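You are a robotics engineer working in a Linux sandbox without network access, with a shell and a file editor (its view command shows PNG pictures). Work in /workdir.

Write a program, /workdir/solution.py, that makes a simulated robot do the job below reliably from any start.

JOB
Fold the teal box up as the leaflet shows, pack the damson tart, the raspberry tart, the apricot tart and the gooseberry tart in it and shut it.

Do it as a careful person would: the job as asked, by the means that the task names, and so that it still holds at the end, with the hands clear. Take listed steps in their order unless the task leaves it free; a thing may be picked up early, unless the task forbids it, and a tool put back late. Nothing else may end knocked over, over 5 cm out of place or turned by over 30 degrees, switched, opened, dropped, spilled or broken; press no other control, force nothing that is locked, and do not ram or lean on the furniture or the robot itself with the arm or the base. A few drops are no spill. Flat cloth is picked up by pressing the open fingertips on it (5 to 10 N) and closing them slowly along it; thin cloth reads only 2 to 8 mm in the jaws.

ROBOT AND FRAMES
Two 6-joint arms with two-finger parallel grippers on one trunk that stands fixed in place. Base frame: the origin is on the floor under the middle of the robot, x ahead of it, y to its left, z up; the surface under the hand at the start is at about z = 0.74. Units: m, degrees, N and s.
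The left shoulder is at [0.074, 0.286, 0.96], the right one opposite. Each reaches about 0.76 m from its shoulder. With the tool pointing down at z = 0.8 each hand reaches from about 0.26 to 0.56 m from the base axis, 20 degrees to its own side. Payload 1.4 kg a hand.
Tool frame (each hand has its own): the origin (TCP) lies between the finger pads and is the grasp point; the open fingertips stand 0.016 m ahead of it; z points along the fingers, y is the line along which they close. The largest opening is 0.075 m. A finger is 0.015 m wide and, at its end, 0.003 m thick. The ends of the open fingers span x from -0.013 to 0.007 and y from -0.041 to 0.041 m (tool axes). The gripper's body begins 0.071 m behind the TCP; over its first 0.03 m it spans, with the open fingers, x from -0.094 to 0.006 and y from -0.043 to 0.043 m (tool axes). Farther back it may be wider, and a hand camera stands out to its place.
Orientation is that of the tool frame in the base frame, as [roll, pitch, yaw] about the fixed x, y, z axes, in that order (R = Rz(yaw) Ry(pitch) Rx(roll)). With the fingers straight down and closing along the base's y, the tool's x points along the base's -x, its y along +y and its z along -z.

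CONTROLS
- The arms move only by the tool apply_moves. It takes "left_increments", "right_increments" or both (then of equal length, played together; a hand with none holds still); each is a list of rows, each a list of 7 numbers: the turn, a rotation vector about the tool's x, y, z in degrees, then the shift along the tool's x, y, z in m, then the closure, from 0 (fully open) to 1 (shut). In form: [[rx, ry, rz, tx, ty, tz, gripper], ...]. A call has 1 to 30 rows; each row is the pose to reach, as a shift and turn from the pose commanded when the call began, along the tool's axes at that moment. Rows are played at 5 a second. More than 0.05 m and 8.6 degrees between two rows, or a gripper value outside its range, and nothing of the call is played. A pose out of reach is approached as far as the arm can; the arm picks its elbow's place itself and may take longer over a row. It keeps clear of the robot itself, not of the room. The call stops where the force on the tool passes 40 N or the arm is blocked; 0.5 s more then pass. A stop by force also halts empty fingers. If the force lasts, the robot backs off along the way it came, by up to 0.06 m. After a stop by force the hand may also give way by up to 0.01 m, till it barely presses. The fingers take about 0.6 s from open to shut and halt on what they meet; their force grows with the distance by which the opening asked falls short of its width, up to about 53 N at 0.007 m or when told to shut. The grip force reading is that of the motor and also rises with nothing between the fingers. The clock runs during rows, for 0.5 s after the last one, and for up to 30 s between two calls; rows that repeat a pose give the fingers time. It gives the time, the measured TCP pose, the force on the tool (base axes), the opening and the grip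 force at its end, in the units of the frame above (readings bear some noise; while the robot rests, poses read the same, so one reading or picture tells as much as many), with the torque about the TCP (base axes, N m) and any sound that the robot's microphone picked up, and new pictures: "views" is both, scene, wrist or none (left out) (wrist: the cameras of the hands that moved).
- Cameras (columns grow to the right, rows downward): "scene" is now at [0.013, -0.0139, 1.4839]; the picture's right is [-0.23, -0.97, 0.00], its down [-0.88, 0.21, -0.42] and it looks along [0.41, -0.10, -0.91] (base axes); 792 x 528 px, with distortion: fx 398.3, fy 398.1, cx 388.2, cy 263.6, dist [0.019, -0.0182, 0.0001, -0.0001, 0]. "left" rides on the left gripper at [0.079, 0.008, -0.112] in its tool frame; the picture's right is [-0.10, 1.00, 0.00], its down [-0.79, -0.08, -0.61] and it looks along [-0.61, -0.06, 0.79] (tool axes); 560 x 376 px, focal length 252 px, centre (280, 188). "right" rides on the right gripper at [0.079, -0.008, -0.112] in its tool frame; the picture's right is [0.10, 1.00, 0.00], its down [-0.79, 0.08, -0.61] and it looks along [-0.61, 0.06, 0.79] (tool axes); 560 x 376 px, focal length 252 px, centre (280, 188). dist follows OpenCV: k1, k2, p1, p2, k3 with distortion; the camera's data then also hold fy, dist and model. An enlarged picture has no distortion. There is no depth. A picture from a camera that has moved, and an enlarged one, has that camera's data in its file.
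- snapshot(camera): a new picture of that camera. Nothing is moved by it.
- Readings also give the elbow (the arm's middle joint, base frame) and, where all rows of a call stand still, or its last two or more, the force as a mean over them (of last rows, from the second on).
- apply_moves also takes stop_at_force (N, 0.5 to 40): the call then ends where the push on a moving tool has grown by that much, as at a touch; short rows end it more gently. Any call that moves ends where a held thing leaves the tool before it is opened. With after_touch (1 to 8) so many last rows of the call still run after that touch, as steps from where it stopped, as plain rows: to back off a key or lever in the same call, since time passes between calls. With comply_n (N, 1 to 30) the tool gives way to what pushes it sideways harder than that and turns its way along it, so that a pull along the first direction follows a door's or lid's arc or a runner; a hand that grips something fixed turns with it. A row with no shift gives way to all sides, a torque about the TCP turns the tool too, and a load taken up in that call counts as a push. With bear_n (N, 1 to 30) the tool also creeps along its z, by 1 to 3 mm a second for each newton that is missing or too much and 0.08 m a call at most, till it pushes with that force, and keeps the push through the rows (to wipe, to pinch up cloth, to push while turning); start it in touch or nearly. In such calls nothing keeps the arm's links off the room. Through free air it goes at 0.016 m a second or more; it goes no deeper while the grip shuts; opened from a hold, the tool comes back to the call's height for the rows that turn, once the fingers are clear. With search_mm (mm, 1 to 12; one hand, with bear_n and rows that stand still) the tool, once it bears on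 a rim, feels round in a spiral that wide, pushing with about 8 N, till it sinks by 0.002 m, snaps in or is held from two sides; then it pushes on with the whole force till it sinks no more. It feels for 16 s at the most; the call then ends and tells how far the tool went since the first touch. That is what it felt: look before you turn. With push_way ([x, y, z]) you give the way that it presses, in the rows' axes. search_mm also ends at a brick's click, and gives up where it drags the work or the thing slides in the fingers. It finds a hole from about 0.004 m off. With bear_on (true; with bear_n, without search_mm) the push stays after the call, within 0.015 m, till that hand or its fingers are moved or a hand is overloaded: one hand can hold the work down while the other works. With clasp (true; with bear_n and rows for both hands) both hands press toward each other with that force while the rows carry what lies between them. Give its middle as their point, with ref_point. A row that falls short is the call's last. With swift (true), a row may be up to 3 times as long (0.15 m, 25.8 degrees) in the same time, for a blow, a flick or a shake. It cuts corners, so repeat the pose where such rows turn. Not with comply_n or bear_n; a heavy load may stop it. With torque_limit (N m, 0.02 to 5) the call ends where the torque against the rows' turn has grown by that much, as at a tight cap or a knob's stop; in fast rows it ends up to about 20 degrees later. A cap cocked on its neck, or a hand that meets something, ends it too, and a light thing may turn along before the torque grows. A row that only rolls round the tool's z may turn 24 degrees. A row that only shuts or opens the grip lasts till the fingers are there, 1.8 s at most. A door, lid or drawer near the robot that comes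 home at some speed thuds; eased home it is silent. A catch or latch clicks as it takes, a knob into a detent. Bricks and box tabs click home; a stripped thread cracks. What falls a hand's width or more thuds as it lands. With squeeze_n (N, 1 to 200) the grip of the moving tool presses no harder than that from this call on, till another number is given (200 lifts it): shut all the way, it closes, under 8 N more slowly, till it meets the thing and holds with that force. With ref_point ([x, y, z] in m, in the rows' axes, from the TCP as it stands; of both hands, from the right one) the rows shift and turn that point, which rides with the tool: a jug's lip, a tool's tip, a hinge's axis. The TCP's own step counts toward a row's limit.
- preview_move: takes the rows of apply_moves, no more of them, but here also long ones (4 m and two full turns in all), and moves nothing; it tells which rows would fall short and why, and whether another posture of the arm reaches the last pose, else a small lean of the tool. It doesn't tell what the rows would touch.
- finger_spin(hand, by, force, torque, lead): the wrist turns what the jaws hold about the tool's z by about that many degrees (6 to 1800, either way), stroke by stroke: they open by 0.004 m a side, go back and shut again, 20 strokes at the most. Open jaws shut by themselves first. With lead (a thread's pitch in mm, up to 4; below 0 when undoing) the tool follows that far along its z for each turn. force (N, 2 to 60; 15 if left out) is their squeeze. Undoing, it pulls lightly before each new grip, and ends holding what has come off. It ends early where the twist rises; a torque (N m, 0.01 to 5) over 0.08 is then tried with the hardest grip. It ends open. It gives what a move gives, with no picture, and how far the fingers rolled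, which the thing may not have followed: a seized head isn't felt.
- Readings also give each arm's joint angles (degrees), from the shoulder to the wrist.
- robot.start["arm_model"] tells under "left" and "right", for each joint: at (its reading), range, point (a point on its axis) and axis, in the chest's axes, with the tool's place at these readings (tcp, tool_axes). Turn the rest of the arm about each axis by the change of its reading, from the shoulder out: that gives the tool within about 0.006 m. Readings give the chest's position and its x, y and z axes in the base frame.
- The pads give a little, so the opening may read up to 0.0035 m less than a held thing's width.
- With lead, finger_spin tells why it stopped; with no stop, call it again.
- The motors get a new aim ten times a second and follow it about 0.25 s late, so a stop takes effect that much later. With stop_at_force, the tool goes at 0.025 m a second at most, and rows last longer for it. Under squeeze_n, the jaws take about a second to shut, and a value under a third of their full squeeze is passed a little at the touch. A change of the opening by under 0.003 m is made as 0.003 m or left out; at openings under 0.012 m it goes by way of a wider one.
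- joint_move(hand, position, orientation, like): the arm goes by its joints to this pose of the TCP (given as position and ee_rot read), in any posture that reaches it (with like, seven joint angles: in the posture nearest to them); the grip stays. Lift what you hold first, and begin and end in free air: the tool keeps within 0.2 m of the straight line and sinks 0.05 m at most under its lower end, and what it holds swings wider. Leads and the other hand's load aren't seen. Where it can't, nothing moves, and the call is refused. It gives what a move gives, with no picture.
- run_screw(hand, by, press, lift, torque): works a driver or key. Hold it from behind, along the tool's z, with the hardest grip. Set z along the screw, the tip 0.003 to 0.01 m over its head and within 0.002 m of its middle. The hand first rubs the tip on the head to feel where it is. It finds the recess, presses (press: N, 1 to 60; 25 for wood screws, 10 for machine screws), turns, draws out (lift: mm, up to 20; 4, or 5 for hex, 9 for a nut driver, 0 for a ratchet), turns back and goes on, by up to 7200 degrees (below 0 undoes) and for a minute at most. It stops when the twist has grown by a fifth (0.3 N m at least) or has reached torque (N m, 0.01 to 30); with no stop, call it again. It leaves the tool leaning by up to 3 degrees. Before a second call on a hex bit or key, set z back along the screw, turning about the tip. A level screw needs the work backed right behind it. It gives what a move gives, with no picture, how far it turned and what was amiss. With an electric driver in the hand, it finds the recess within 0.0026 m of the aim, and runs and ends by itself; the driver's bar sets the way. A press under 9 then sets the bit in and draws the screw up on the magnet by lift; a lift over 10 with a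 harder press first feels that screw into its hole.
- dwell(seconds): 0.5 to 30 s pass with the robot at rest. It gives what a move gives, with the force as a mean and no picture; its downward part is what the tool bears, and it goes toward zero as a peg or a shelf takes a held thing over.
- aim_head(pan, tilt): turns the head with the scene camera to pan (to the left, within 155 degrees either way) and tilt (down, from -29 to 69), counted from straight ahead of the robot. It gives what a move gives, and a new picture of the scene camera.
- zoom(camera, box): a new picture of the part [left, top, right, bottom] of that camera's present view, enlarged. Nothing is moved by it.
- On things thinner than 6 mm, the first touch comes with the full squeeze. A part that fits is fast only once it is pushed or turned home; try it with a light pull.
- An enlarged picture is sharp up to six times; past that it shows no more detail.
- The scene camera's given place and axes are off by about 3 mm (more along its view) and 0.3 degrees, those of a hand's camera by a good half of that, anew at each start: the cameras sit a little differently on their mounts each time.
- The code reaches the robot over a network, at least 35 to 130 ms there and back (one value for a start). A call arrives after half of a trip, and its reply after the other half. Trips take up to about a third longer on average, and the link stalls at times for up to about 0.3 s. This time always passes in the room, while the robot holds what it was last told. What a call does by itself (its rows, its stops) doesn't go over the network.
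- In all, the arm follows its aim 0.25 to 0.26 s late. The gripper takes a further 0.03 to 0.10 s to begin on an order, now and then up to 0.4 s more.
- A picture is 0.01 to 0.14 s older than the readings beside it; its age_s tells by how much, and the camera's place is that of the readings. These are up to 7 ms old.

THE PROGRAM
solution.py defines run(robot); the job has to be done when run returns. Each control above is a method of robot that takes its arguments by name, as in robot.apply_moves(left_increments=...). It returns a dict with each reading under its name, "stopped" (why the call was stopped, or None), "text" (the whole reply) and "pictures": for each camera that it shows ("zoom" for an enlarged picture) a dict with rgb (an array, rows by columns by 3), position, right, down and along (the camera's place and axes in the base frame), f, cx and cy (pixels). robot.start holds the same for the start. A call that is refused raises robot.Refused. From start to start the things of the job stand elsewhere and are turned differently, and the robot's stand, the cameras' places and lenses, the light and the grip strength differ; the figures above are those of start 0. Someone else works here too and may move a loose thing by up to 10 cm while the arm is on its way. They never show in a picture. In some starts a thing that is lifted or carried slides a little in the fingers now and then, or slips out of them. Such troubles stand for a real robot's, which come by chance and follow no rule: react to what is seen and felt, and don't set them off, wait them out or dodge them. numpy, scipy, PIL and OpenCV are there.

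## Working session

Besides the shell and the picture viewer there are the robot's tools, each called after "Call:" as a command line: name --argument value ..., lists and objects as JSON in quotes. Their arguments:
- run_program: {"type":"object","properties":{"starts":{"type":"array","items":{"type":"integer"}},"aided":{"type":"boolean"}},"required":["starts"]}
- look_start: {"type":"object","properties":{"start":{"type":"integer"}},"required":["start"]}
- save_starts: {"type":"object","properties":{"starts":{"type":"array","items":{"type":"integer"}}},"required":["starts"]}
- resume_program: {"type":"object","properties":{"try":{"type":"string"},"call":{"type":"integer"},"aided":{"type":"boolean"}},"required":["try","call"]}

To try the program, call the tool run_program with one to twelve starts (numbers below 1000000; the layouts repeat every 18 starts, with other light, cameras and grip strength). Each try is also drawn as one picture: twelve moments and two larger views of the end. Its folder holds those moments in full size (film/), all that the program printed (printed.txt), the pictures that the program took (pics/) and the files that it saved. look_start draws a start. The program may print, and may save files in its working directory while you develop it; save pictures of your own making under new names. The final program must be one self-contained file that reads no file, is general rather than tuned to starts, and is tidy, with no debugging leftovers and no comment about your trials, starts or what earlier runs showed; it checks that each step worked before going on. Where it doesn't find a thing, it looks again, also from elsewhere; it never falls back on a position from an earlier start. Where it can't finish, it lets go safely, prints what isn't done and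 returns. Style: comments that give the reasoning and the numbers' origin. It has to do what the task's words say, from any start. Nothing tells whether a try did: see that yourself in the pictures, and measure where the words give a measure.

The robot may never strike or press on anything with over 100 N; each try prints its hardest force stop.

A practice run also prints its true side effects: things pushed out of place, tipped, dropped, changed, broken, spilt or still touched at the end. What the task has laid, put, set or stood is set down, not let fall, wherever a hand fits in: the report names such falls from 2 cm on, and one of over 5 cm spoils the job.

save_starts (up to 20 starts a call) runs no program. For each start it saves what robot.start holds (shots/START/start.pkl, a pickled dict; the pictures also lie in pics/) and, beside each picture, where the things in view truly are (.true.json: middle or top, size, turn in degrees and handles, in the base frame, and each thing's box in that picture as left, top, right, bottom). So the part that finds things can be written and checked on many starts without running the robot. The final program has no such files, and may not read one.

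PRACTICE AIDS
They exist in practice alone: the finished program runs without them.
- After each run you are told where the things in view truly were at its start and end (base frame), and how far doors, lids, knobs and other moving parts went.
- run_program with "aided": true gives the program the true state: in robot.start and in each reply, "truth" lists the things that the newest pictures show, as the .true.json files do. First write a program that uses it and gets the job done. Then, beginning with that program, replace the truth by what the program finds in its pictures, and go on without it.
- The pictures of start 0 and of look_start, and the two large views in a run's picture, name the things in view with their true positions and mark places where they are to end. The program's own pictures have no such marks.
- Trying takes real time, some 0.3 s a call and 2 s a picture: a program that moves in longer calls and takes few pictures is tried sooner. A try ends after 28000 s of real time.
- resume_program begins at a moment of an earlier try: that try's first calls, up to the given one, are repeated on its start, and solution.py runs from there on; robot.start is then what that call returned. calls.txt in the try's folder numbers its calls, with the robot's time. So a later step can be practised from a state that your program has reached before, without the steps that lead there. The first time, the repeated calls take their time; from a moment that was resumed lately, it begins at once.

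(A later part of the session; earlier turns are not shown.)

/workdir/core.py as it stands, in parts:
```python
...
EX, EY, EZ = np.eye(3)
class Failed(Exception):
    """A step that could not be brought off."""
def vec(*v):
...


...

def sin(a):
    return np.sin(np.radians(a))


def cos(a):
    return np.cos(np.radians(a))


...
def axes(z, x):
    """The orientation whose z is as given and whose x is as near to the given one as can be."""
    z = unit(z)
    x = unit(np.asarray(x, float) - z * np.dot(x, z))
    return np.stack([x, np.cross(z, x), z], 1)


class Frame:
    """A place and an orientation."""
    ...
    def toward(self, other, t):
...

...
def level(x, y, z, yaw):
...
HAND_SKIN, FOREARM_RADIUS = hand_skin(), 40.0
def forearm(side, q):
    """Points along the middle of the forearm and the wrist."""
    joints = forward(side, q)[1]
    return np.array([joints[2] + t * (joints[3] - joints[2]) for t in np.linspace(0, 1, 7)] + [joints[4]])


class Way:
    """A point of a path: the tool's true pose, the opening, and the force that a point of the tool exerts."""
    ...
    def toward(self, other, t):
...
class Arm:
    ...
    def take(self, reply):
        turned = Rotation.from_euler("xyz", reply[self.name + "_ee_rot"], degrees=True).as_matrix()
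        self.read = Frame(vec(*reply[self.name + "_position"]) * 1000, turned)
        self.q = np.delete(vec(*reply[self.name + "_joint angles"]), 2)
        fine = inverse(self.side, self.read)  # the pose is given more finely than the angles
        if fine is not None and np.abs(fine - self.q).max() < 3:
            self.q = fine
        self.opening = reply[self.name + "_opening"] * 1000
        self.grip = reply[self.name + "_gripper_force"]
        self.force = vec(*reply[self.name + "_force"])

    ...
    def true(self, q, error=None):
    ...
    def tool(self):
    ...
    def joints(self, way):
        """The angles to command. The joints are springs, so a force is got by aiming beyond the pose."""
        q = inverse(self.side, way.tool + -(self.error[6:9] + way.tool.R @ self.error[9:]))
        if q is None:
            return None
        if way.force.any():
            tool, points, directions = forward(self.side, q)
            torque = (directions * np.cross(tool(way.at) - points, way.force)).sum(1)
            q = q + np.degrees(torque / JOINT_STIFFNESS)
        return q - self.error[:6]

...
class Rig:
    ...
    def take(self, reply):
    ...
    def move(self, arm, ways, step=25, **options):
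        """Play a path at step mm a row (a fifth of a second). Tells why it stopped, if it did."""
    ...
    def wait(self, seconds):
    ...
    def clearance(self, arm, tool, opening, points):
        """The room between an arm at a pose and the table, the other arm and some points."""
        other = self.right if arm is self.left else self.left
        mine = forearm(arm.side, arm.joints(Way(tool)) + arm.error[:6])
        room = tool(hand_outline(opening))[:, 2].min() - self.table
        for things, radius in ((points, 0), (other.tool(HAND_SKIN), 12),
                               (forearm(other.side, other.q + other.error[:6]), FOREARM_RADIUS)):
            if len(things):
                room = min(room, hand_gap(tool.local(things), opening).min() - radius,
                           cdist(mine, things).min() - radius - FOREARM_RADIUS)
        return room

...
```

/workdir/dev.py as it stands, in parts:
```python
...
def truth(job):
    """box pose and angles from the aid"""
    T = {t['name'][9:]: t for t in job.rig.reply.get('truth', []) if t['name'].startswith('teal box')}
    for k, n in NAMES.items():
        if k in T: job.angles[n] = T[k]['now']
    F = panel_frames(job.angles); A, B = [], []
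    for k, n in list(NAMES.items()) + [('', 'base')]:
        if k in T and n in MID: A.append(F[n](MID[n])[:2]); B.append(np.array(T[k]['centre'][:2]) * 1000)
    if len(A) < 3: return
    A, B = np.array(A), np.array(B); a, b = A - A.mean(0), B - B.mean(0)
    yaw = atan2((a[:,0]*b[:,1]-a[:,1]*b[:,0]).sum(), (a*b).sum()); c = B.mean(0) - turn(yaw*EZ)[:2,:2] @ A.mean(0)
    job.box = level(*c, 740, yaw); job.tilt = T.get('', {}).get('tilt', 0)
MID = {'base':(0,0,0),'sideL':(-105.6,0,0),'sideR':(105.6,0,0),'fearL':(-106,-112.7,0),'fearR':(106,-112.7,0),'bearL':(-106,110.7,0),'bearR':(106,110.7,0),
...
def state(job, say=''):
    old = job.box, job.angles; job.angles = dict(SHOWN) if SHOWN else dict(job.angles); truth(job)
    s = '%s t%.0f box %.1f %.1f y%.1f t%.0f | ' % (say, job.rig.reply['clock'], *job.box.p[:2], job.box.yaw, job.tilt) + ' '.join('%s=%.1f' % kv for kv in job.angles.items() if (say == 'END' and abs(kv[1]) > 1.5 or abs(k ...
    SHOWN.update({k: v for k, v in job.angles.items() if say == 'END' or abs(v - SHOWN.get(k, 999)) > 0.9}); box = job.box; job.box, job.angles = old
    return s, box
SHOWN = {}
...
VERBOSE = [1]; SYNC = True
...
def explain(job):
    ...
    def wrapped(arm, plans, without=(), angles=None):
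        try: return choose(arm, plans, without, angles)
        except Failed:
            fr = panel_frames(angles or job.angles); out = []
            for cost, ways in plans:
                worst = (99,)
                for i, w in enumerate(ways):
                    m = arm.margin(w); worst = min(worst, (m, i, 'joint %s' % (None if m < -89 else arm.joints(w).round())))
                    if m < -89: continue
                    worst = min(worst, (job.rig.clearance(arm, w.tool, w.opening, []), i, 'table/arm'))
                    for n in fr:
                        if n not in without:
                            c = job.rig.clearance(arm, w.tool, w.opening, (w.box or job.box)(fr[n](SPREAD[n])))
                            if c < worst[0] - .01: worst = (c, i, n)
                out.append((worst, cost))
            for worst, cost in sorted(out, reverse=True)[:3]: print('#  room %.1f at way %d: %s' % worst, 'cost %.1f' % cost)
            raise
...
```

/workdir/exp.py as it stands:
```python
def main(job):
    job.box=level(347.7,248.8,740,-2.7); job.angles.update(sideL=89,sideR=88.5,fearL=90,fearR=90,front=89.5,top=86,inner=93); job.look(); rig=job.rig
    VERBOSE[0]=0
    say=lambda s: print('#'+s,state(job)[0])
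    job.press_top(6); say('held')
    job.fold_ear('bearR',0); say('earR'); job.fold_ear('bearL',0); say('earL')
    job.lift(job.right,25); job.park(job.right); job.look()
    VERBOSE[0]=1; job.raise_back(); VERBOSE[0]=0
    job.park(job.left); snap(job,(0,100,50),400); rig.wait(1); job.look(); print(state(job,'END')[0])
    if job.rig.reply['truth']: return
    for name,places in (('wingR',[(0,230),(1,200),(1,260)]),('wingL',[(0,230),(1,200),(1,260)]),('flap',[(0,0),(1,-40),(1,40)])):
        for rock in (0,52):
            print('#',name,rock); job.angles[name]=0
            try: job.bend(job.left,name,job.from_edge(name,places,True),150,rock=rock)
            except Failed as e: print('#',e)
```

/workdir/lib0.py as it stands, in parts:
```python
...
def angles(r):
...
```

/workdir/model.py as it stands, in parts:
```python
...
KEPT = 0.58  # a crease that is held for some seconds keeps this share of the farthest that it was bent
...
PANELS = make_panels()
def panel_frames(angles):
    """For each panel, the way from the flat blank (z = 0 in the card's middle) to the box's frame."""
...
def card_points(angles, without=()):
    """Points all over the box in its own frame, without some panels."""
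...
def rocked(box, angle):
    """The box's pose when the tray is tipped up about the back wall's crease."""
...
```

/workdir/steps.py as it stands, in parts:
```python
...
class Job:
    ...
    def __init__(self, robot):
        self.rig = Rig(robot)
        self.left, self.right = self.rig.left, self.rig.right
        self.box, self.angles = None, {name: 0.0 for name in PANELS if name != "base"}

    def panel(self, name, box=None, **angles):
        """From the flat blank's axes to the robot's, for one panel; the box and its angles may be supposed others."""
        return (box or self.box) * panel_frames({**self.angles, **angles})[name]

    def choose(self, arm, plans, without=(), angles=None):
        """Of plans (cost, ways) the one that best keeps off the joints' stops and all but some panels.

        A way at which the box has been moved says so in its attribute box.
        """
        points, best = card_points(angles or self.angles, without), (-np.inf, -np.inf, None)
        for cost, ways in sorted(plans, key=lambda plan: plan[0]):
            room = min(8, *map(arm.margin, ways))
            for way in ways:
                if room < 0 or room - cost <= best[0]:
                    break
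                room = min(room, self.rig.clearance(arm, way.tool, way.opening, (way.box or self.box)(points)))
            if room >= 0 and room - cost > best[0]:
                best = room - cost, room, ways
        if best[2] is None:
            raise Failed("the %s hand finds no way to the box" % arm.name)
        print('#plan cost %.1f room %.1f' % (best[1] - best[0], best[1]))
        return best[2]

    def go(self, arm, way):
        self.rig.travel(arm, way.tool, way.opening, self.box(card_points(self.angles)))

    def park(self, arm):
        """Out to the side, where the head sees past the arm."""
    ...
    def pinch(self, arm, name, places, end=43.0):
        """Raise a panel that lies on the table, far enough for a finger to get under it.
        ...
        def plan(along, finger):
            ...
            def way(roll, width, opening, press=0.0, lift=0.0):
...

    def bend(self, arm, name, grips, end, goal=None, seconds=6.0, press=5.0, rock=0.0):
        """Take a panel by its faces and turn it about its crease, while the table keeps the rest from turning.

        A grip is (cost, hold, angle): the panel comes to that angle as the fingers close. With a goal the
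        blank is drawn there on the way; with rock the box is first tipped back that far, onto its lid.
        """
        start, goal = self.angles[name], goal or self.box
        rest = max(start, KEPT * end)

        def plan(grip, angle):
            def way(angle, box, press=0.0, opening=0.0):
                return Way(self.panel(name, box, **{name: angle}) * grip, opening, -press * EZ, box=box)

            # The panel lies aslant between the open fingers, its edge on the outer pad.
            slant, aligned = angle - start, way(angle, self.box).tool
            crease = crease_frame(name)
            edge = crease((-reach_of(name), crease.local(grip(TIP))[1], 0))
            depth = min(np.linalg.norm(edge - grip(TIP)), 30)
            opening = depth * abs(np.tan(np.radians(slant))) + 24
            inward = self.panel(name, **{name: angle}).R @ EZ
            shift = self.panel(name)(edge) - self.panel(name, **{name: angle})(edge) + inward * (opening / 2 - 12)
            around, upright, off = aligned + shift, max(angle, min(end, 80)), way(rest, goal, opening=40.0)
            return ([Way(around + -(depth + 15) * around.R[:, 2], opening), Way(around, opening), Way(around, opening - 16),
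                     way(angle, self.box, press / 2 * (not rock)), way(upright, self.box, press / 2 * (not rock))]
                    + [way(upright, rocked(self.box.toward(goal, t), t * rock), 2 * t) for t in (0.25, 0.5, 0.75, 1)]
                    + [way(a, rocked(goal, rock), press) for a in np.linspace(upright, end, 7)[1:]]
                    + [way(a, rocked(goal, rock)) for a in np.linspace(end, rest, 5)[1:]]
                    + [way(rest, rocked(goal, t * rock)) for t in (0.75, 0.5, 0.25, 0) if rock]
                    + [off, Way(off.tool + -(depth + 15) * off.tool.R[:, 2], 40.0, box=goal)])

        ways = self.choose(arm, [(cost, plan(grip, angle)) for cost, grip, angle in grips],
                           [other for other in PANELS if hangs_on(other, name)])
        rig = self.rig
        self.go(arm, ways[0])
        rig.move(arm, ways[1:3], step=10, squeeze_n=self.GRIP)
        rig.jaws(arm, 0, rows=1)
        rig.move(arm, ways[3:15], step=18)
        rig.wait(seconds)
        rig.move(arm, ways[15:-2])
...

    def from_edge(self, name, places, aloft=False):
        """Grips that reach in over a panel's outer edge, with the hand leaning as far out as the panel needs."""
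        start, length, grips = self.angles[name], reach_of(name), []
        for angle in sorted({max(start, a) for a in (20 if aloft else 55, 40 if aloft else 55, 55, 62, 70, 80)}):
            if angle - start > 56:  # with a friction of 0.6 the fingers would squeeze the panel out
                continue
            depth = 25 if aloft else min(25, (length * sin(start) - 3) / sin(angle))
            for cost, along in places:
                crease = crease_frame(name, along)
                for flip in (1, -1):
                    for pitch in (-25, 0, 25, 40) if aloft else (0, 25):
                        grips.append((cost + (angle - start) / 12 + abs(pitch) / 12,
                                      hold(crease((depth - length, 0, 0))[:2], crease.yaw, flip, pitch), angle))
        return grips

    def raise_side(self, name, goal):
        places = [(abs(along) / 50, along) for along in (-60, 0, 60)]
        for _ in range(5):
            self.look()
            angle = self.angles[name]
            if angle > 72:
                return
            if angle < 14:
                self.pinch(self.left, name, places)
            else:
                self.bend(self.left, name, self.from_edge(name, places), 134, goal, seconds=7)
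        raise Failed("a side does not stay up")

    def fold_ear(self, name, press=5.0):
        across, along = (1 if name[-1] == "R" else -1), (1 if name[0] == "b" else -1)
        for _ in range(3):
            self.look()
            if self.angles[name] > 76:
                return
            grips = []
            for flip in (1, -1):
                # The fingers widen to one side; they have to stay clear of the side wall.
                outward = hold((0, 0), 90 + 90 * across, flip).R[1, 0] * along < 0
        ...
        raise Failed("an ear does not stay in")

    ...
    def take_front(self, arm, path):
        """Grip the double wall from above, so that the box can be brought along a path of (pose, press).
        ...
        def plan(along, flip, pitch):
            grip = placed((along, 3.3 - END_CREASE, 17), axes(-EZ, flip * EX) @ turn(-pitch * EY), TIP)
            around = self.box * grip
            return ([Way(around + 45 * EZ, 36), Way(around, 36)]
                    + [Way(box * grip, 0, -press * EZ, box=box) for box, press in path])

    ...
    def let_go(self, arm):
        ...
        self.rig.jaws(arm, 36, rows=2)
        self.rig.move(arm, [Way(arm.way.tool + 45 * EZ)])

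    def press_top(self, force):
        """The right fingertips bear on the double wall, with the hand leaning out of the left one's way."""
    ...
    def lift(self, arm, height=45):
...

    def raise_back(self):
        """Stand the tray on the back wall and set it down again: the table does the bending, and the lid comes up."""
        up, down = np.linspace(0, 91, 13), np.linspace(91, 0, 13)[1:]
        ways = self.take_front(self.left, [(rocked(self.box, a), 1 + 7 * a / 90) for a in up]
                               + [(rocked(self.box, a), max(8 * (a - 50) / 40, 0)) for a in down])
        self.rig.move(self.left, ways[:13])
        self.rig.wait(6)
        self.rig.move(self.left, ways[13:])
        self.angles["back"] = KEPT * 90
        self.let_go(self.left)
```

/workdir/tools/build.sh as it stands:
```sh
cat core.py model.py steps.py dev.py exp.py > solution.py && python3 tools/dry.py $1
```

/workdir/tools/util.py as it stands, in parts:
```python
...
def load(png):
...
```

```bash
cd /workdir; python3 - <<'E'
s=open('steps.py').read()
s=s.replace("np.linspace(0, 91, 13), np.linspace(91, 0, 13)[1:]","np.linspace(0, 82, 13), np.linspace(82, 0, 13)[1:]").replace("max(8 * (a - 50) / 40, 0)","max(8 * (a - 45) / 40, 0)").replace('self.angles["back"] = KEPT * 90','self.angles["back"] = KEPT * 82')
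s=s.replace('''    def raise_back(self):''','''    def raise_back(self, goal):''').replace('''[(rocked(self.box, a), 1 + 7 * a / 90) for a in up]
                               + [(rocked(self.box, a), max''','''[(self.box.toward(goal, t), 0) for t in (0, 0.5, 1)] + [(rocked(goal, a), 1 + 7 * a / 90) for a in up]
                               + [(rocked(goal, a), max''').replace("ways[:13])","ways[:16])").replace("ways[13:])\n","ways[16:])\n        self.box = goal\n")
open('steps.py','w').write(s)
s=open('exp.py').read()
s=s.replace("job.raise_back()","job.raise_back(level(335,200,740,0))")
open('exp.py','w').write(s)
E
time sh tools/build.sh; python3 -m cProfile -s tottime tools/dry.py | grep -A12 tottime
```

```text
#plan cost 0.0 room 8.0
#held  t11 box 347.7 248.8 y-2.7 t0 | 
#plan cost 1.0 room 2.4
#earR  t31 box 347.7 248.8 y-2.7 t0 | 
#plan cost 0.0 room 5.4
#earL  t51 box 347.7 248.8 y-2.7 t0 | 
#plan cost 2.5 room 8.0
END t90 box 335.0 200.0 y0.0 t0 | front=89.5 top=86.0 inner=93.0 sideR=88.5 fearR=90.0 sideL=89.0 fearL=90.0
# wingR 0
#  room -12.2 at way 0: joint [ -7.  58.  50. 100. 107. 109.] cost 7.7
#  room -14.9 at way 0: joint [  3.  68.  40. 103. 102. -62.] cost 7.7
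#  room -17.0 at way 0: joint [-10.  58.  44. 105. 108. 107.] cost 6.7
# the left hand finds no way to the box
# wingR 52
#  room -14.9 at way 0: joint [  3.  68.  40. 103. 102. -62.] cost 7.7
#  room -18.5 at way 0: joint [  0.  67.  37. 107. 103. -64.] cost 6.7
#  room -23.5 at way 0: joint [ -2.  67.  31. 111. 105. -66.] cost 7.7
# the left hand finds no way to the box
# wingL 0
#  room -3.3 at way 1: joint [  -4.  -62.  178.   28.  102. -120.] cost 6.7
#  room -6.4 at way 14: flap cost 7.7
#  room -6.4 at way 14: flap cost 6.4
# the left hand finds no way to the box
# wingL 52
#  room -7.9 at way 1: joint [ 31.  -4. 183. -18. 143. -84.] cost 4.6
#  room -13.4 at way 14: bearR cost 5.6
#  room -13.5 at way 14: table/arm cost 4.6
# the left hand finds no way to the box
# flap 0
#  room -66.8 at way 14: joint [  10.   71.  148. -155.  147. -122.] cost 8.9
#  room -66.8 at way 14: joint [  10.   71.  148. -155.  147. -122.] cost 7.7
#  room -66.8 at way 14: joint [  10.   71.  148. -155.  147. -122.] cost 6.0
# the left hand finds no way to the box
# flap 52
#  room -4.5 at way 14: table/arm cost 5.6
#  room -4.5 at way 14: table/arm cost 4.3
#  room -4.5 at way 14: table/arm cost 2.7
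# the left hand finds no way to the box
END t90 box 335.0 200.0 y0.0 t0 | front=89.5 top=86.0 inner=93.0 sideR=88.5 fearR=90.0 sideL=89.0 fearL=90.0
   ncalls  tottime  percall  cumtime  percall filename:lineno(function)
  1885692   22.184    0.000   73.302    0.000 numeric.py:1556(cross)
 11314335   18.401    0.000   28.879    0.000 numeric.py:1420(normalize_axis_tuple)
  5657160   12.191    0.000   46.377    0.000 numeric.py:1482(moveaxis)
   425515   12.130    0.000   95.923    0.000 <string>:110(forward)
   400479    9.697    0.000   20.376    0.000 <string>:151(hand_gap)
  3817614    5.844    0.000    5.844    0.000 <string>:27(cos)
  3817614    5.788    0.000    5.788    0.000 <string>:23(sin)
  2392592    5.103    0.000    5.103    0.000 {method 'reduce' of 'numpy.ufunc' objects}
   273016    4.916    0.000   69.993    0.000 <string>:180(forearm)
   168101    4.443    0.000   17.359    0.000 <string>:132(inverse)
  1702060    4.276    0.000    9.413    0.000 <string>:115(rising)
  4457419    3.634    0.000    3.634    0.000 {built-in method numpy.array}
real	1m49.899s
user	1m49.020s
sys	0m0.095s
```

```bash
cd /workdir
python3 - <<'E'
s=open('core.py').read()
s=s.replace("np.cross(","cross(").replace("(directions * cross(tool(way.at)","(directions * np.cross(tool(way.at)")
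s=s.replace('''def sin(a):
    return np.sin(np.radians(a))


def cos(a):
    return np.cos(np.radians(a))
''','''def cross(a, b):
    return vec(a[1] * b[2] - a[2] * b[1], a[2] * b[0] - a[0] * b[2], a[0] * b[1] - a[1] * b[0])


def sin(a):
    return np.sin(a * (np.pi / 180))


def cos(a):
    return np.cos(a * (np.pi / 180))
''')
s=s.replace('''        if fine is not None and np.abs(fine - self.q).max() < 3:
            self.q = fine
''','''        if fine is not None and np.abs(fine - self.q).max() < 3:
            self.q = fine
        self.skin, self.forearm = self.tool(HAND_SKIN), forearm(self.side, self.q + self.error[:6])
''')
s=s.replace('''((points, 0), (other.tool(HAND_SKIN), 12),
                               (forearm(other.side, other.q + other.error[:6]), FOREARM_RADIUS)):''','((points, 0), (other.skin, 12), (other.forearm, FOREARM_RADIUS)):')
s=s.replace("return np.array([joints[2] + t * (joints[3] - joints[2]) for t in np.linspace(0, 1, 7)] + [joints[4]])","return np.vstack([np.linspace(joints[2], joints[3], 7), joints[4]])")
open('core.py','w').write(s)

s=open('steps.py').read()
s=s.replace('''        self.box, self.angles = None, {name: 0.0 for name in PANELS if name != "base"}

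    def panel(self, name, box=None, **angles):
        """From the flat blank's axes to the robot's, for one panel; the box and its angles may be supposed others."""
        return (box or self.box) * panel_frames({**self.angles, **angles})[name]
''','''        self.box, self.angles = None, {name: 0.0 for name in PANELS if name != "base"}
        self.on_lid = False  # whether the box lies on its lid, with the tray in the air

    def tray(self, box=None):
        """The pose of the base; self.box is that of the blank as it would lie flat."""
        return rocked(box or self.box, self.angles["back"] * self.on_lid)

    def panel(self, name, box=None, **angles):
        """From the flat blank's axes to the robot's, for one panel; the box and its angles may be supposed others."""
        return self.tray(box) * panel_frames({**self.angles, **angles})[name]
''')
s=s.replace("(way.box or self.box)(points)","(way.box or self.tray())(points)").replace("self.box(card_points(self.angles))","self.tray()(card_points(self.angles))")
s=s.replace("seconds=6.0, press=5.0, rock=0.0):","seconds=7.0, press=5.0):").replace('''on the way; with rock the box is first tipped back that far, onto its lid.
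''','''on the way.
''').replace("* grip, opening, -press * EZ, box=box)","* grip, opening, -press * EZ, box=self.tray(box))")
a=s.index("            return ([Way(around + -(depth + 15)"); b=s.index("        ways = self.choose(arm, [(cost, plan(grip, angle))")
s=s[:a]+'''            return ([Way(around + -(depth + 15) * around.R[:, 2], opening), Way(around, opening), Way(around, opening - 16),
                     way(angle, self.box, press / 2), way(upright, self.box, press / 2)]
                    + [way(upright, self.box.toward(goal, t), press / 3) for t in (0.25, 0.5, 0.75, 1)]
                    + [way(a, goal, press) for a in np.linspace(upright, end, 7)[1:]]
                    + [way(a, goal) for a in np.linspace(end, rest, 5)[1:]]
                    + [off, Way(off.tool + -(depth + 15) * off.tool.R[:, 2], 40.0, box=off.box)])

'''+s[b:]
s=s.replace("depth = 25 if aloft else min(","depth = min(").replace("places, aloft=False):","places):").replace("(20 if aloft else 55, 40 if aloft else 55, 55, 62, 70, 80)","(55, 62, 70, 80)").replace("(-25, 0, 25, 40) if aloft else (0, 25)","(0, 25)")
a=s.index("    def raise_side("); b=s.index("    def fold_ear(")
s=s[:a]+'''    def raise_panel(self, name, places, end, enough, goal=None):
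        for _ in range(5):
            self.look()
            angle = self.angles[name]
            if angle > enough:
                return
            if angle < 13:
                self.pinch(self.left, name, places)
            else:
                self.bend(self.left, name, self.from_edge(name, places), end, goal)
        raise Failed("a panel does not stay up")

'''+s[b:]
s=s.replace('''            around = self.box * grip
            return ([Way(around + 45 * EZ, 36), Way(around, 36)]''','''            around = self.tray() * grip
            return ([Way(around + 45 * self.tray().R[:, 2], 36), Way(around, 36)]''')
s=s.replace("self.rig.move(arm, [Way(arm.way.tool + 45 * EZ)])","self.rig.move(arm, [Way(arm.way.tool + 45 * self.tray().R[:, 2])])")
a=s.index("    def raise_back(")
s=s[:a]+'''    def raise_back(self, goal):
        """Stand the tray on the back wall: the table does the bending. The box is left lying on its lid."""
        top = 82
        up, down = np.linspace(0, top, 13), np.linspace(top, KEPT * top, 6)[1:]
        ways = self.take_front(self.left, [(self.box.toward(goal, t), 0) for t in (0, 0.5, 1)]
                               + [(rocked(goal, a), 1 + 7 * a / top) for a in up]
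                               + [(rocked(goal, a), (a - down[-1]) / 5) for a in down])
        self.rig.move(self.left, ways[:16])
        self.rig.wait(7)
        self.rig.move(self.left, ways[16:])
        self.box, self.angles["back"], self.on_lid = goal, down[-1], True
        self.let_go(self.left)

    def set_down(self, goal):
        """Rock the box from its lid back onto its base, and draw it to a place."""
        down = np.linspace(self.angles["back"] * self.on_lid, 0, 8)
        ways = self.take_front(self.left, [(rocked(self.box, a), 0) for a in down]
                               + [(self.box.toward(goal, t), 0) for t in (0.5, 1)])
        self.rig.move(self.left, ways)
        self.box, self.on_lid = goal, False
        self.let_go(self.left)
'''
open('steps.py','w').write(s)
s=open('dev.py').read()
s=s.replace("(w.box or job.box)","(w.box or job.tray())").replace("for cost, ways in plans:\n                worst","for cost, ways in sorted(plans, key=lambda p: -min(map(arm.margin, p[1])))[:5]:\n                worst")
s=s.replace("    F = panel_frames(job.angles); A, B = [], []","""    if '' in T: job.on_lid = T['']['centre'][2] > 0.76
    F = panel_frames(job.angles); A, B = [], []; F = {k: rocked(Frame(), job.angles['back'] * job.on_lid) * f for k, f in F.items()}""")
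s=s.replace("old = job.box, job.angles;","old = job.box, job.angles, job.on_lid;").replace("job.box, job.angles = old\n","job.box, job.angles, job.on_lid = old\n").replace("job.tilt = T.get('', {}).get('tilt', 0)","job.tilt = T.get('', {}).get('tilt', 0)")
open('dev.py','w').write(s)
E
cat > exp.py <<'E'
def main(job):
    job.box=level(347.7,248.8,740,-2.7); job.angles.update(sideL=89,sideR=88.5,fearL=90,fearR=90,front=89.5,top=86,inner=93); job.look(); rig=job.rig
    VERBOSE[0]=0
    def say(s): print('#'+s,state(job)[0])
    def see(): job.park(job.left); rig.take(rig.robot.aim_head(pan=25,tilt=60)); job.look()
    job.press_top(6); say('held')
    job.fold_ear('bearR',0); say('earR'); job.fold_ear('bearL',0); say('earL')
    job.lift(job.right,25); job.park(job.right); job.look()
    VERBOSE[0]=1; job.raise_back(level(335,200,740,0)); VERBOSE[0]=0
    see(); say('back')
    for name,places in (('wingR',[(0,230),(1,200),(1,260)]),('wingL',[(0,230),(1,200),(1,260)]),('flap',[(0,0),(1,-40),(1,40)])):
        job.raise_panel(name,places,147,70); say(name)
    see(); job.set_down(level(335,200,740,0)); see()
E
time sh tools/build.sh
```

```text
#plan cost 0.0 room 8.0
#held  t11 box 347.7 248.8 y-2.7 t0 | 
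#plan cost 1.0 room 2.4
#earR  t31 box 347.7 248.8 y-2.7 t0 | 
#plan cost 0.0 room 5.4
#earL  t51 box 347.7 248.8 y-2.7 t0 | 
#plan cost 2.5 room 8.0
#back  t83 box 335.0 200.0 y0.0 t0 | 
#plan cost 0.0 room 8.0
#plan cost 4.3 room 8.0
#wingR  t113 box 335.0 200.0 y0.0 t0 | 
#plan cost 0.0 room 8.0
#plan cost 4.1 room 4.4
#wingL  t144 box 335.0 200.0 y0.0 t0 | 
#plan cost 0.0 room 8.0
#plan cost 4.1 room 8.0
#flap  t175 box 335.0 200.0 y0.0 t0 | 
#plan cost 0.0 room 8.0
END t202 box 335.0 200.0 y0.0 t0 | front=89.5 top=86.0 inner=93.0 sideR=88.5 fearR=90.0 sideL=89.0 fearL=90.0
real	0m3.471s
user	0m2.875s
sys	0m0.219s
```

```bash
cd /workdir; ls -d runs/*/ | tail -2; tail -12 exp.py; sh tools/build.sh | tail -2
```

```text
runs/042_start2/
runs/043_start2/
    job.box=level(347.7,248.8,740,-2.7); job.angles.update(sideL=89,sideR=88.5,fearL=90,fearR=90,front=89.5,top=86,inner=93); job.look(); rig=job.rig
    VERBOSE[0]=0
    def say(s): print('#'+s,state(job)[0])
    def see(): job.park(job.left); rig.take(rig.robot.aim_head(pan=25,tilt=60)); job.look()
    job.press_top(6); say('held')
    job.fold_ear('bearR',0); say('earR'); job.fold_ear('bearL',0); say('earL')
    job.lift(job.right,25); job.park(job.right); job.look()
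    VERBOSE[0]=1; job.raise_back(level(335,200,740,0)); VERBOSE[0]=0
    see(); say('back')
    for name,places in (('wingR',[(0,230),(1,200),(1,260)]),('wingL',[(0,230),(1,200),(1,260)]),('flap',[(0,0),(1,-40),(1,40)])):
        job.raise_panel(name,places,147,70); say(name)
    see(); job.set_down(level(335,200,740,0)); see()
#plan cost 0.0 room 8.0
END t202 box 335.0 200.0 y0.0 t0 | front=89.5 top=86.0 inner=93.0 sideR=88.5 fearR=90.0 sideL=89.0 fearL=90.0
```

Call:
resume_program --try "041_start2" --call 100 --aided true

```text
start 2: the program ran to its end; ended at 455 s after 72 calls; force stops 0; side effects: sr box left dust is still touched; picture: runs/044_start2/film.png
truly, at the start (base frame, m): teal box middle [0.435, 0.058, 0.741], turned 6.0 degrees; damson tart middle [0.435, -0.321, 0.761], turned -39.0 degrees; teal box inside top [0.435, 0.06, 0.743], turned 6.0 degrees; raspberry tart middle [0.501, -0.374, 0.761], turned -16.0 degrees; apricot tart middle [0.492, -0.251, 0.761], turned 7.0 degrees; gooseberry tart middle [0.557, -0.304, 0.761], turned 30.0 degrees; teal box left side middle [0.33, 0.048, 0.741], turned to 0.0 degrees (shut 90.0, open 0.0); teal box left front ear middle [0.341, -0.064, 0.741], turned to -0.0 degrees (shut 90.0, open 0.0); teal box left back ear middle [0.319, 0.158, 0.741], turned to 0.0 degrees (shut 90.0, open 0.0); teal box front wall middle [0.446, -0.052, 0.741], turned to -0.0 degrees (shut 90.0, open 0.0); teal box back wall middle [0.424, 0.169, 0.741], turned to -0.0 degrees (shut 90.0, open 0.0); cooling board middle [0.496, -0.312, 0.746], turned -39.0 degrees; teal box wall top middle [0.448, -0.079, 0.741], turned to -0.0 degrees (shut 90.0, open 0.0); teal box inner wall middle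 [0.451, -0.106, 0.741], turned to 0.0 degrees (shut 90.0, open 0.0); teal box left lid wing middle [0.319, 0.268, 0.741], turned to 0.0 degrees (shut 90.0, open 0.0); teal box right side middle [0.54, 0.069, 0.741], turned to 0.0 degrees (shut 90.0, open 0.0)
truly, at the end (base frame, m): teal box middle [0.314, 0.193, 0.75], turned 19.0 degrees; damson tart middle [0.435, -0.321, 0.761], turned -39.0 degrees; teal box inside top [0.313, 0.195, 0.751], turned 19.0 degrees; raspberry tart middle [0.501, -0.374, 0.761], turned -16.0 degrees; apricot tart middle [0.492, -0.251, 0.761], turned 7.0 degrees; gooseberry tart middle [0.557, -0.304, 0.761], turned 30.0 degrees; teal box right lid wing middle [0.334, 0.427, 0.777], turned to 0.8 degrees (shut 90.0, open 0.0); teal box lid middle [0.244, 0.393, 0.776], turned to -2.9 degrees (shut 90.0, open 0.0); teal box right back ear middle [0.337, 0.294, 0.766], turned to 84.6 degrees (shut 90.0, open 0.0); teal box lid flap middle [0.212, 0.485, 0.802], turned to 0.0 degrees (shut 90.0, open 0.0); teal box back wall middle [0.278, 0.296, 0.749], turned to 23.1 degrees (shut 90.0, open 0.0); teal box right side middle [0.39, 0.222, 0.774], turned to 89.6 degrees (shut 90.0, open 0.0); teal box left back ear middle [0.234, 0.257, 0.766], turned to 88.1 degrees (shut 90.0, open 0.0); teal box left lid wing middle [0.153, 0.364, 0.777], turned to 0.6 degrees (shut 90.0, open 0.0); teal box left side middle [0.236, 0.169, 0.774], turned to 89.5 degrees (shut 90.0, open 0.0); teal box wall top middle [0.34, 0.119, 0.806], turned to 84.8 degrees (shut 90.0, open 0.0)
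truly, parts that move: teal box left side turns from 90 (shut) to 0 (open) degrees: 0 at the start, 0 to 90.9 on the way, 89.5 at the end; teal box left front ear turns from 90 (shut) to 0 (open) degrees: -0 at the start, -0 to -0 on the way, -0 at the end; teal box left back ear turns from 90 (shut) to 0 (open) degrees: 0 at the start, 0 to 150.7 on the way, 88.1 at the end; teal box front wall turns from 90 (shut) to 0 (open) degrees: -0 at the start, -0 to 90.5 on the way, 89.4 at the end; teal box back wall turns from 90 (shut) to 0 (open) degrees: -0 at the start, -0.5 to 76.9 on the way, 23.1 at the end; teal box wall top turns from 90 (shut) to 0 (open) degrees: -0 at the start, -0 to 87.4 on the way, 84.8 at the end; teal box inner wall turns from 90 (shut) to 0 (open) degrees: 0 at the start, 0 to 0 on the way, 0 at the end; teal box left lid wing turns from 90 (shut) to 0 (open) degrees: 0 at the start, 0 to 0.6 on the way, 0.6 at the end
6  0.7] F [ 3.  1. -1.] o9.0 g34  
let_go:l t361 box 333.6 196.5 y0.8 t0 | front=89.4 top=84.8 back=32.9 lid=-0.2 bearR=84.8 | at [ -0.5 -13.2 137.7] e [-1.7 -0.1  0.3] F [-0.  1. -1.] o35.8 g0  
let_go:l t363 box 333.6 196.5 y0.8 t0 |  | at [  0.1  20.  165.6] e [-1.6 -0.1 -2.1] F [-0. -1. -3.] o35.8 g0  
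#back  t370 box 333.1 196.2 y0.6 t0 | 
#plan cost 0.0 room 8.0
#plan cost 0.0 room 8.0
#plan cost 0.0 room 8.0
#plan cost 0.0 room 8.0
#plan cost 0.0 room 8.0
Traceback (most recent call last):
  File "solution.py", line 832, in run
    try: main(job)
         ~~~~^^^^^
  File "solution.py", line 866, in main
    job.raise_panel(name,places,147,70); say(name)
    ~~~~~~~~~~~~~~~^^^^^^^^^^^^^^^^^^^^
  File "solution.py", line 656, in raise_panel
    raise Failed("a panel does not stay up")
<run_path>.Failed: a panel does not stay up

END t455 box 313.0 195.8 y19.2 t6 | front=89.4 top=84.8 inner=93.0 back=23.1 lid=-2.9 sideR=89.6 fearR=90.0 bearR=84.6 sideL=89.5 fearL=90.0 bearL=88.1
```

```bash
cd /workdir; grep -v '^$' runs/044_start2/printed.txt | head -22 | cut -c1-220; sed -n '101,140p' runs/044_start2/calls.txt | awk '{printf "%s:%s:%s ", $1,$2,substr($4,1,5)}'
```

```text
#plan cost 0.0 room 8.0
#held  t265 box 347.9 249.0 y-2.7 t0 | 
#plan cost 1.0 room 2.4
#earR  t296 box 349.3 249.6 y-3.5 t0 | bearR=85.2
#plan cost 0.0 room 5.4
#earL  t326 box 349.2 250.0 y-3.4 t0 | bearL=87.8
#plan cost 2.5 room 8.0
go:l t342 box 349.1 250.5 y-3.4 t0 | front=89.4 | at [ -1.7 -83.5  61.4] e [-1.7 -0.2 -0.6] F [0. 1. 2.] o36.2 g0  
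take_front:l t343 box 349.1 250.5 y-3.4 t0 |  | at [ -0.9 -83.4  17.6] e [-0.9 -0.1  0.6] F [ 1. -1.  2.] o36.2 g0  
take_front:l t346 box 349.2 250.0 y-3.4 t0 |  | at [ -0.6 -83.2  17.3] e [-0.5 -0.3  0.3] F [ 0.  0. -0.] o9.0 g39  
raise_back:l t350 box 337.7 211.3 y0.5 t77 | front=90.5 top=87.4 back=76.8 bearR=88.7 bearL=88.7 | at [ -1.7  67.4 164.9] e [ 0.5  0.3 -7. ] F [ 2. -2. 12.] o9.6 g39  
raise_back:l t359 box 333.5 198.7 y0.9 t47 | top=85.9 back=45.9 lid=1.2 bearR=86.3 | at [  0.5 -14.7 138.1] e [-0.8  0.6  0.7] F [ 4.  2. -1.] o9.0 g34  
let_go:l t360 box 333.6 198.8 y0.9 t47 |  | at [  0.4 -14.8 138.1] e [-0.8  0.6  0.7] F [ 3.  1. -1.] o9.0 g34  
let_go:l t361 box 333.6 196.5 y0.8 t0 | front=89.4 top=84.8 back=32.9 lid=-0.2 bearR=84.8 | at [ -0.5 -13.2 137.7] e [-1.7 -0.1  0.3] F [-0.  1. -1.] o35.8 g0  
let_go:l t363 box 333.6 196.5 y0.8 t0 |  | at [  0.1  20.  165.6] e [-1.6 -0.1 -2.1] F [-0. -1. -3.] o35.8 g0  
#back  t370 box 333.1 196.2 y0.6 t0 | 
#plan cost 0.0 room 8.0
#plan cost 0.0 room 8.0
#plan cost 0.0 room 8.0
#plan cost 0.0 room 8.0
#plan cost 0.0 room 8.0
Traceback (most recent call last):
101:254.8:joint 102:255.6:joint 103:262.3:apply 104:263.4:apply 105:265.4:apply 106:271.1:apply 107:274.0:apply 108:275.6:apply 109:282.2:apply 110:283.1:apply 111:290.7:dwell 112:293.7:apply 113:295.0:apply 114:296.0:apply 115:300.5:apply 116:303.2:apply 117:305.0:apply 118:311.7:apply 119:312.5:apply 120:320.1:dwell 121:323.3:apply 122:324.6:apply 123:325.6:apply 124:326.6:apply 125:333.3:apply 126:337.2:apply 127:342.0:apply 128:343.4:apply 129:345.5:apply 130:350.1:apply 131:357.7:dwell 132:359.3:apply 133:360.2:apply 134:361.4:apply 135:362.6:apply 136:368.6:apply 137:369.9:aim_h 138:376.5:apply 139:379.1:apply 140:380.4:apply 
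```

View /workdir/runs/044_start2/film.png

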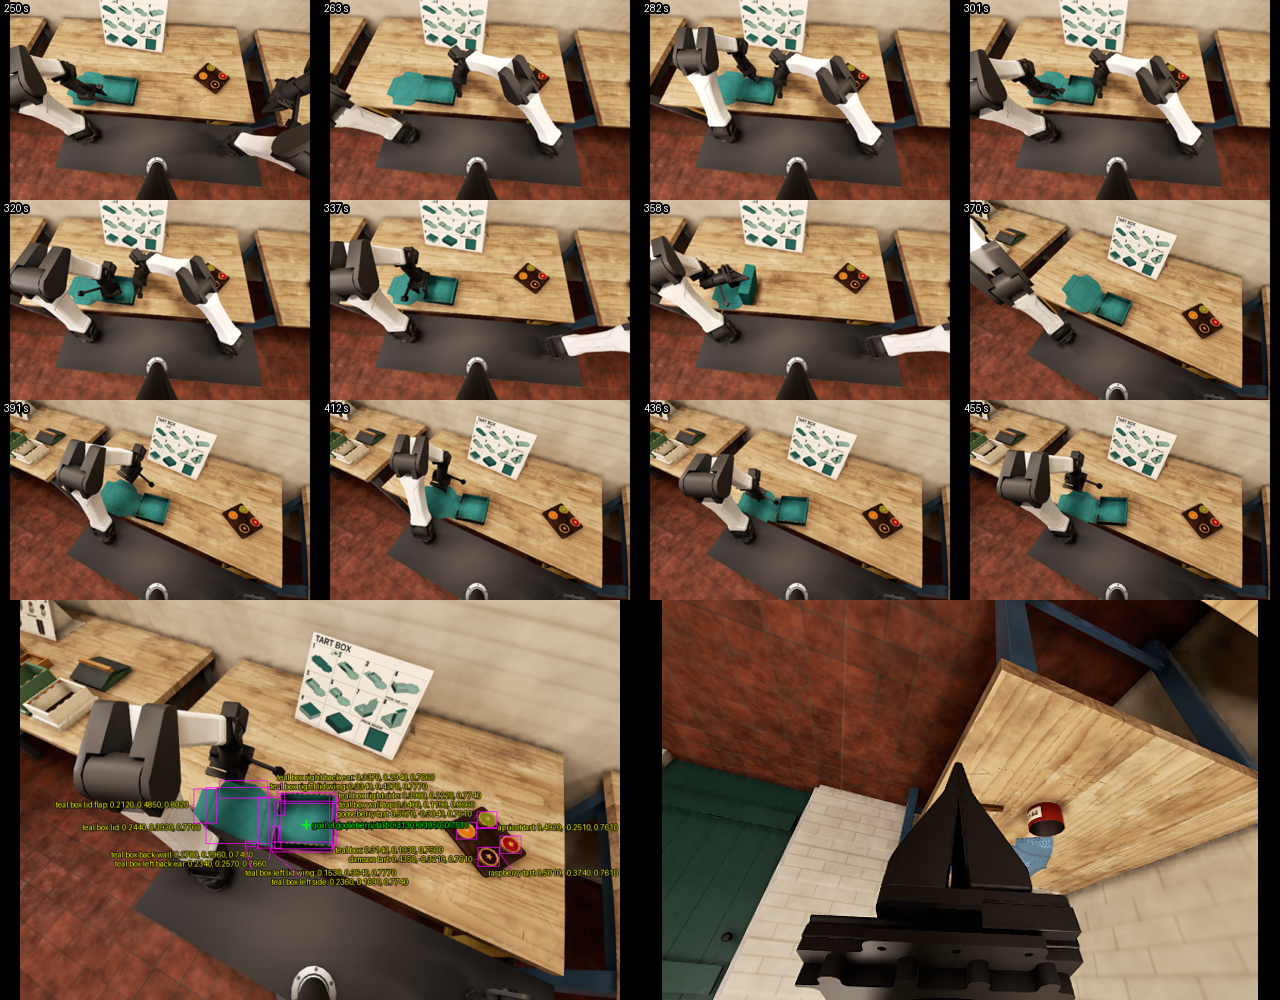

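```bash
cd /workdir
python3 - <<'E'
import json,glob
t=json.load(open(sorted(glob.glob('shots/2/pics/*scene.true.json'))[0]))
t=t if isinstance(t,list) else t['things'] if 'things' in t else t
print(sorted(set(x['name'] for x in t if not x['name'].startswith('teal box'))))
for s in range(18):
    t=json.load(open(sorted(glob.glob('shots/%d/pics/*scene.true.json'%s))[0])); t=t if isinstance(t,list) else t['things']
    d={x['name']:x for x in t}
    o=''
    for k in d:
        if k in('teal box','cooling board') or 'leaflet' in k: o+=' %s %s %s %s|'%(k[:4],[round(v*1000) for v in d[k]['centre']],round(d[k].get('yaw',d[k].get('turn',0))),[round(v*1000) for v in d[k]['size']] if 'leaf' in k else '')
    print(s,o)
print(d['cooling board'])
E
```

```text
['apricot tart', 'cooling board', 'damson tart', 'gooseberry tart', 'raspberry tart']
0  teal [368, 126, 741] 37 | cool [385, -278, 746] -147 |
1  teal [476, 154, 741] -13 | cool [347, -135, 746] -101 |
2  teal [435, 58, 741] 6 | cool [496, -312, 746] -39 |
3  teal [518, 296, 741] -12 | cool [507, -89, 746] 27 |
4  teal [325, 297, 741] 14 | cool [475, -127, 746] -174 |
5  teal [426, 81, 741] -25 | cool [364, -286, 746] 38 |
6  teal [347, 221, 741] -36 |
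7  teal [488, 114, 741] -16 | cool [460, -323, 746] 12 |
8  teal [388, 35, 741] -2 |
9  teal [341, 189, 741] 35 | cool [446, -209, 746] -64 |
10  teal [314, 326, 741] 19 | cool [412, -154, 746] -18 |
11  teal [344, 268, 741] -15 |
12  teal [434, 338, 741] -5 | cool [379, -45, 746] -149 |
13  teal [408, 82, 741] 13 | cool [380, -303, 746] 137 |
14  teal [468, 136, 741] -23 |
15  teal [328, 156, 741] -5 |
16  teal [350, 87, 741] 52 |
17  teal [463, 248, 741] 17 |Traceback (most recent call last):
  File "<stdin>", line 12, in <module>
KeyError: 'cooling board'
```

```bash
cd /workdir; python3 - <<'E'
import cv2,glob,numpy as np
ims=[]
for s in range(18):
    im=cv2.imread(sorted(glob.glob('shots/%d/pics/*scene.png'%s))[0]); im=cv2.resize(im[:420],(396,210),interpolation=cv2.INTER_AREA); cv2.putText(im,str(s),(3,14),0,0.5,(0,255,255),1); ims.append(im)
ims+=[0*ims[0]]*2
cv2.imwrite('/tmp/a.png',np.vstack([np.hstack(ims[i:i+4]) for i in range(0,20,4)]))
E
```

```text
(no output)
```

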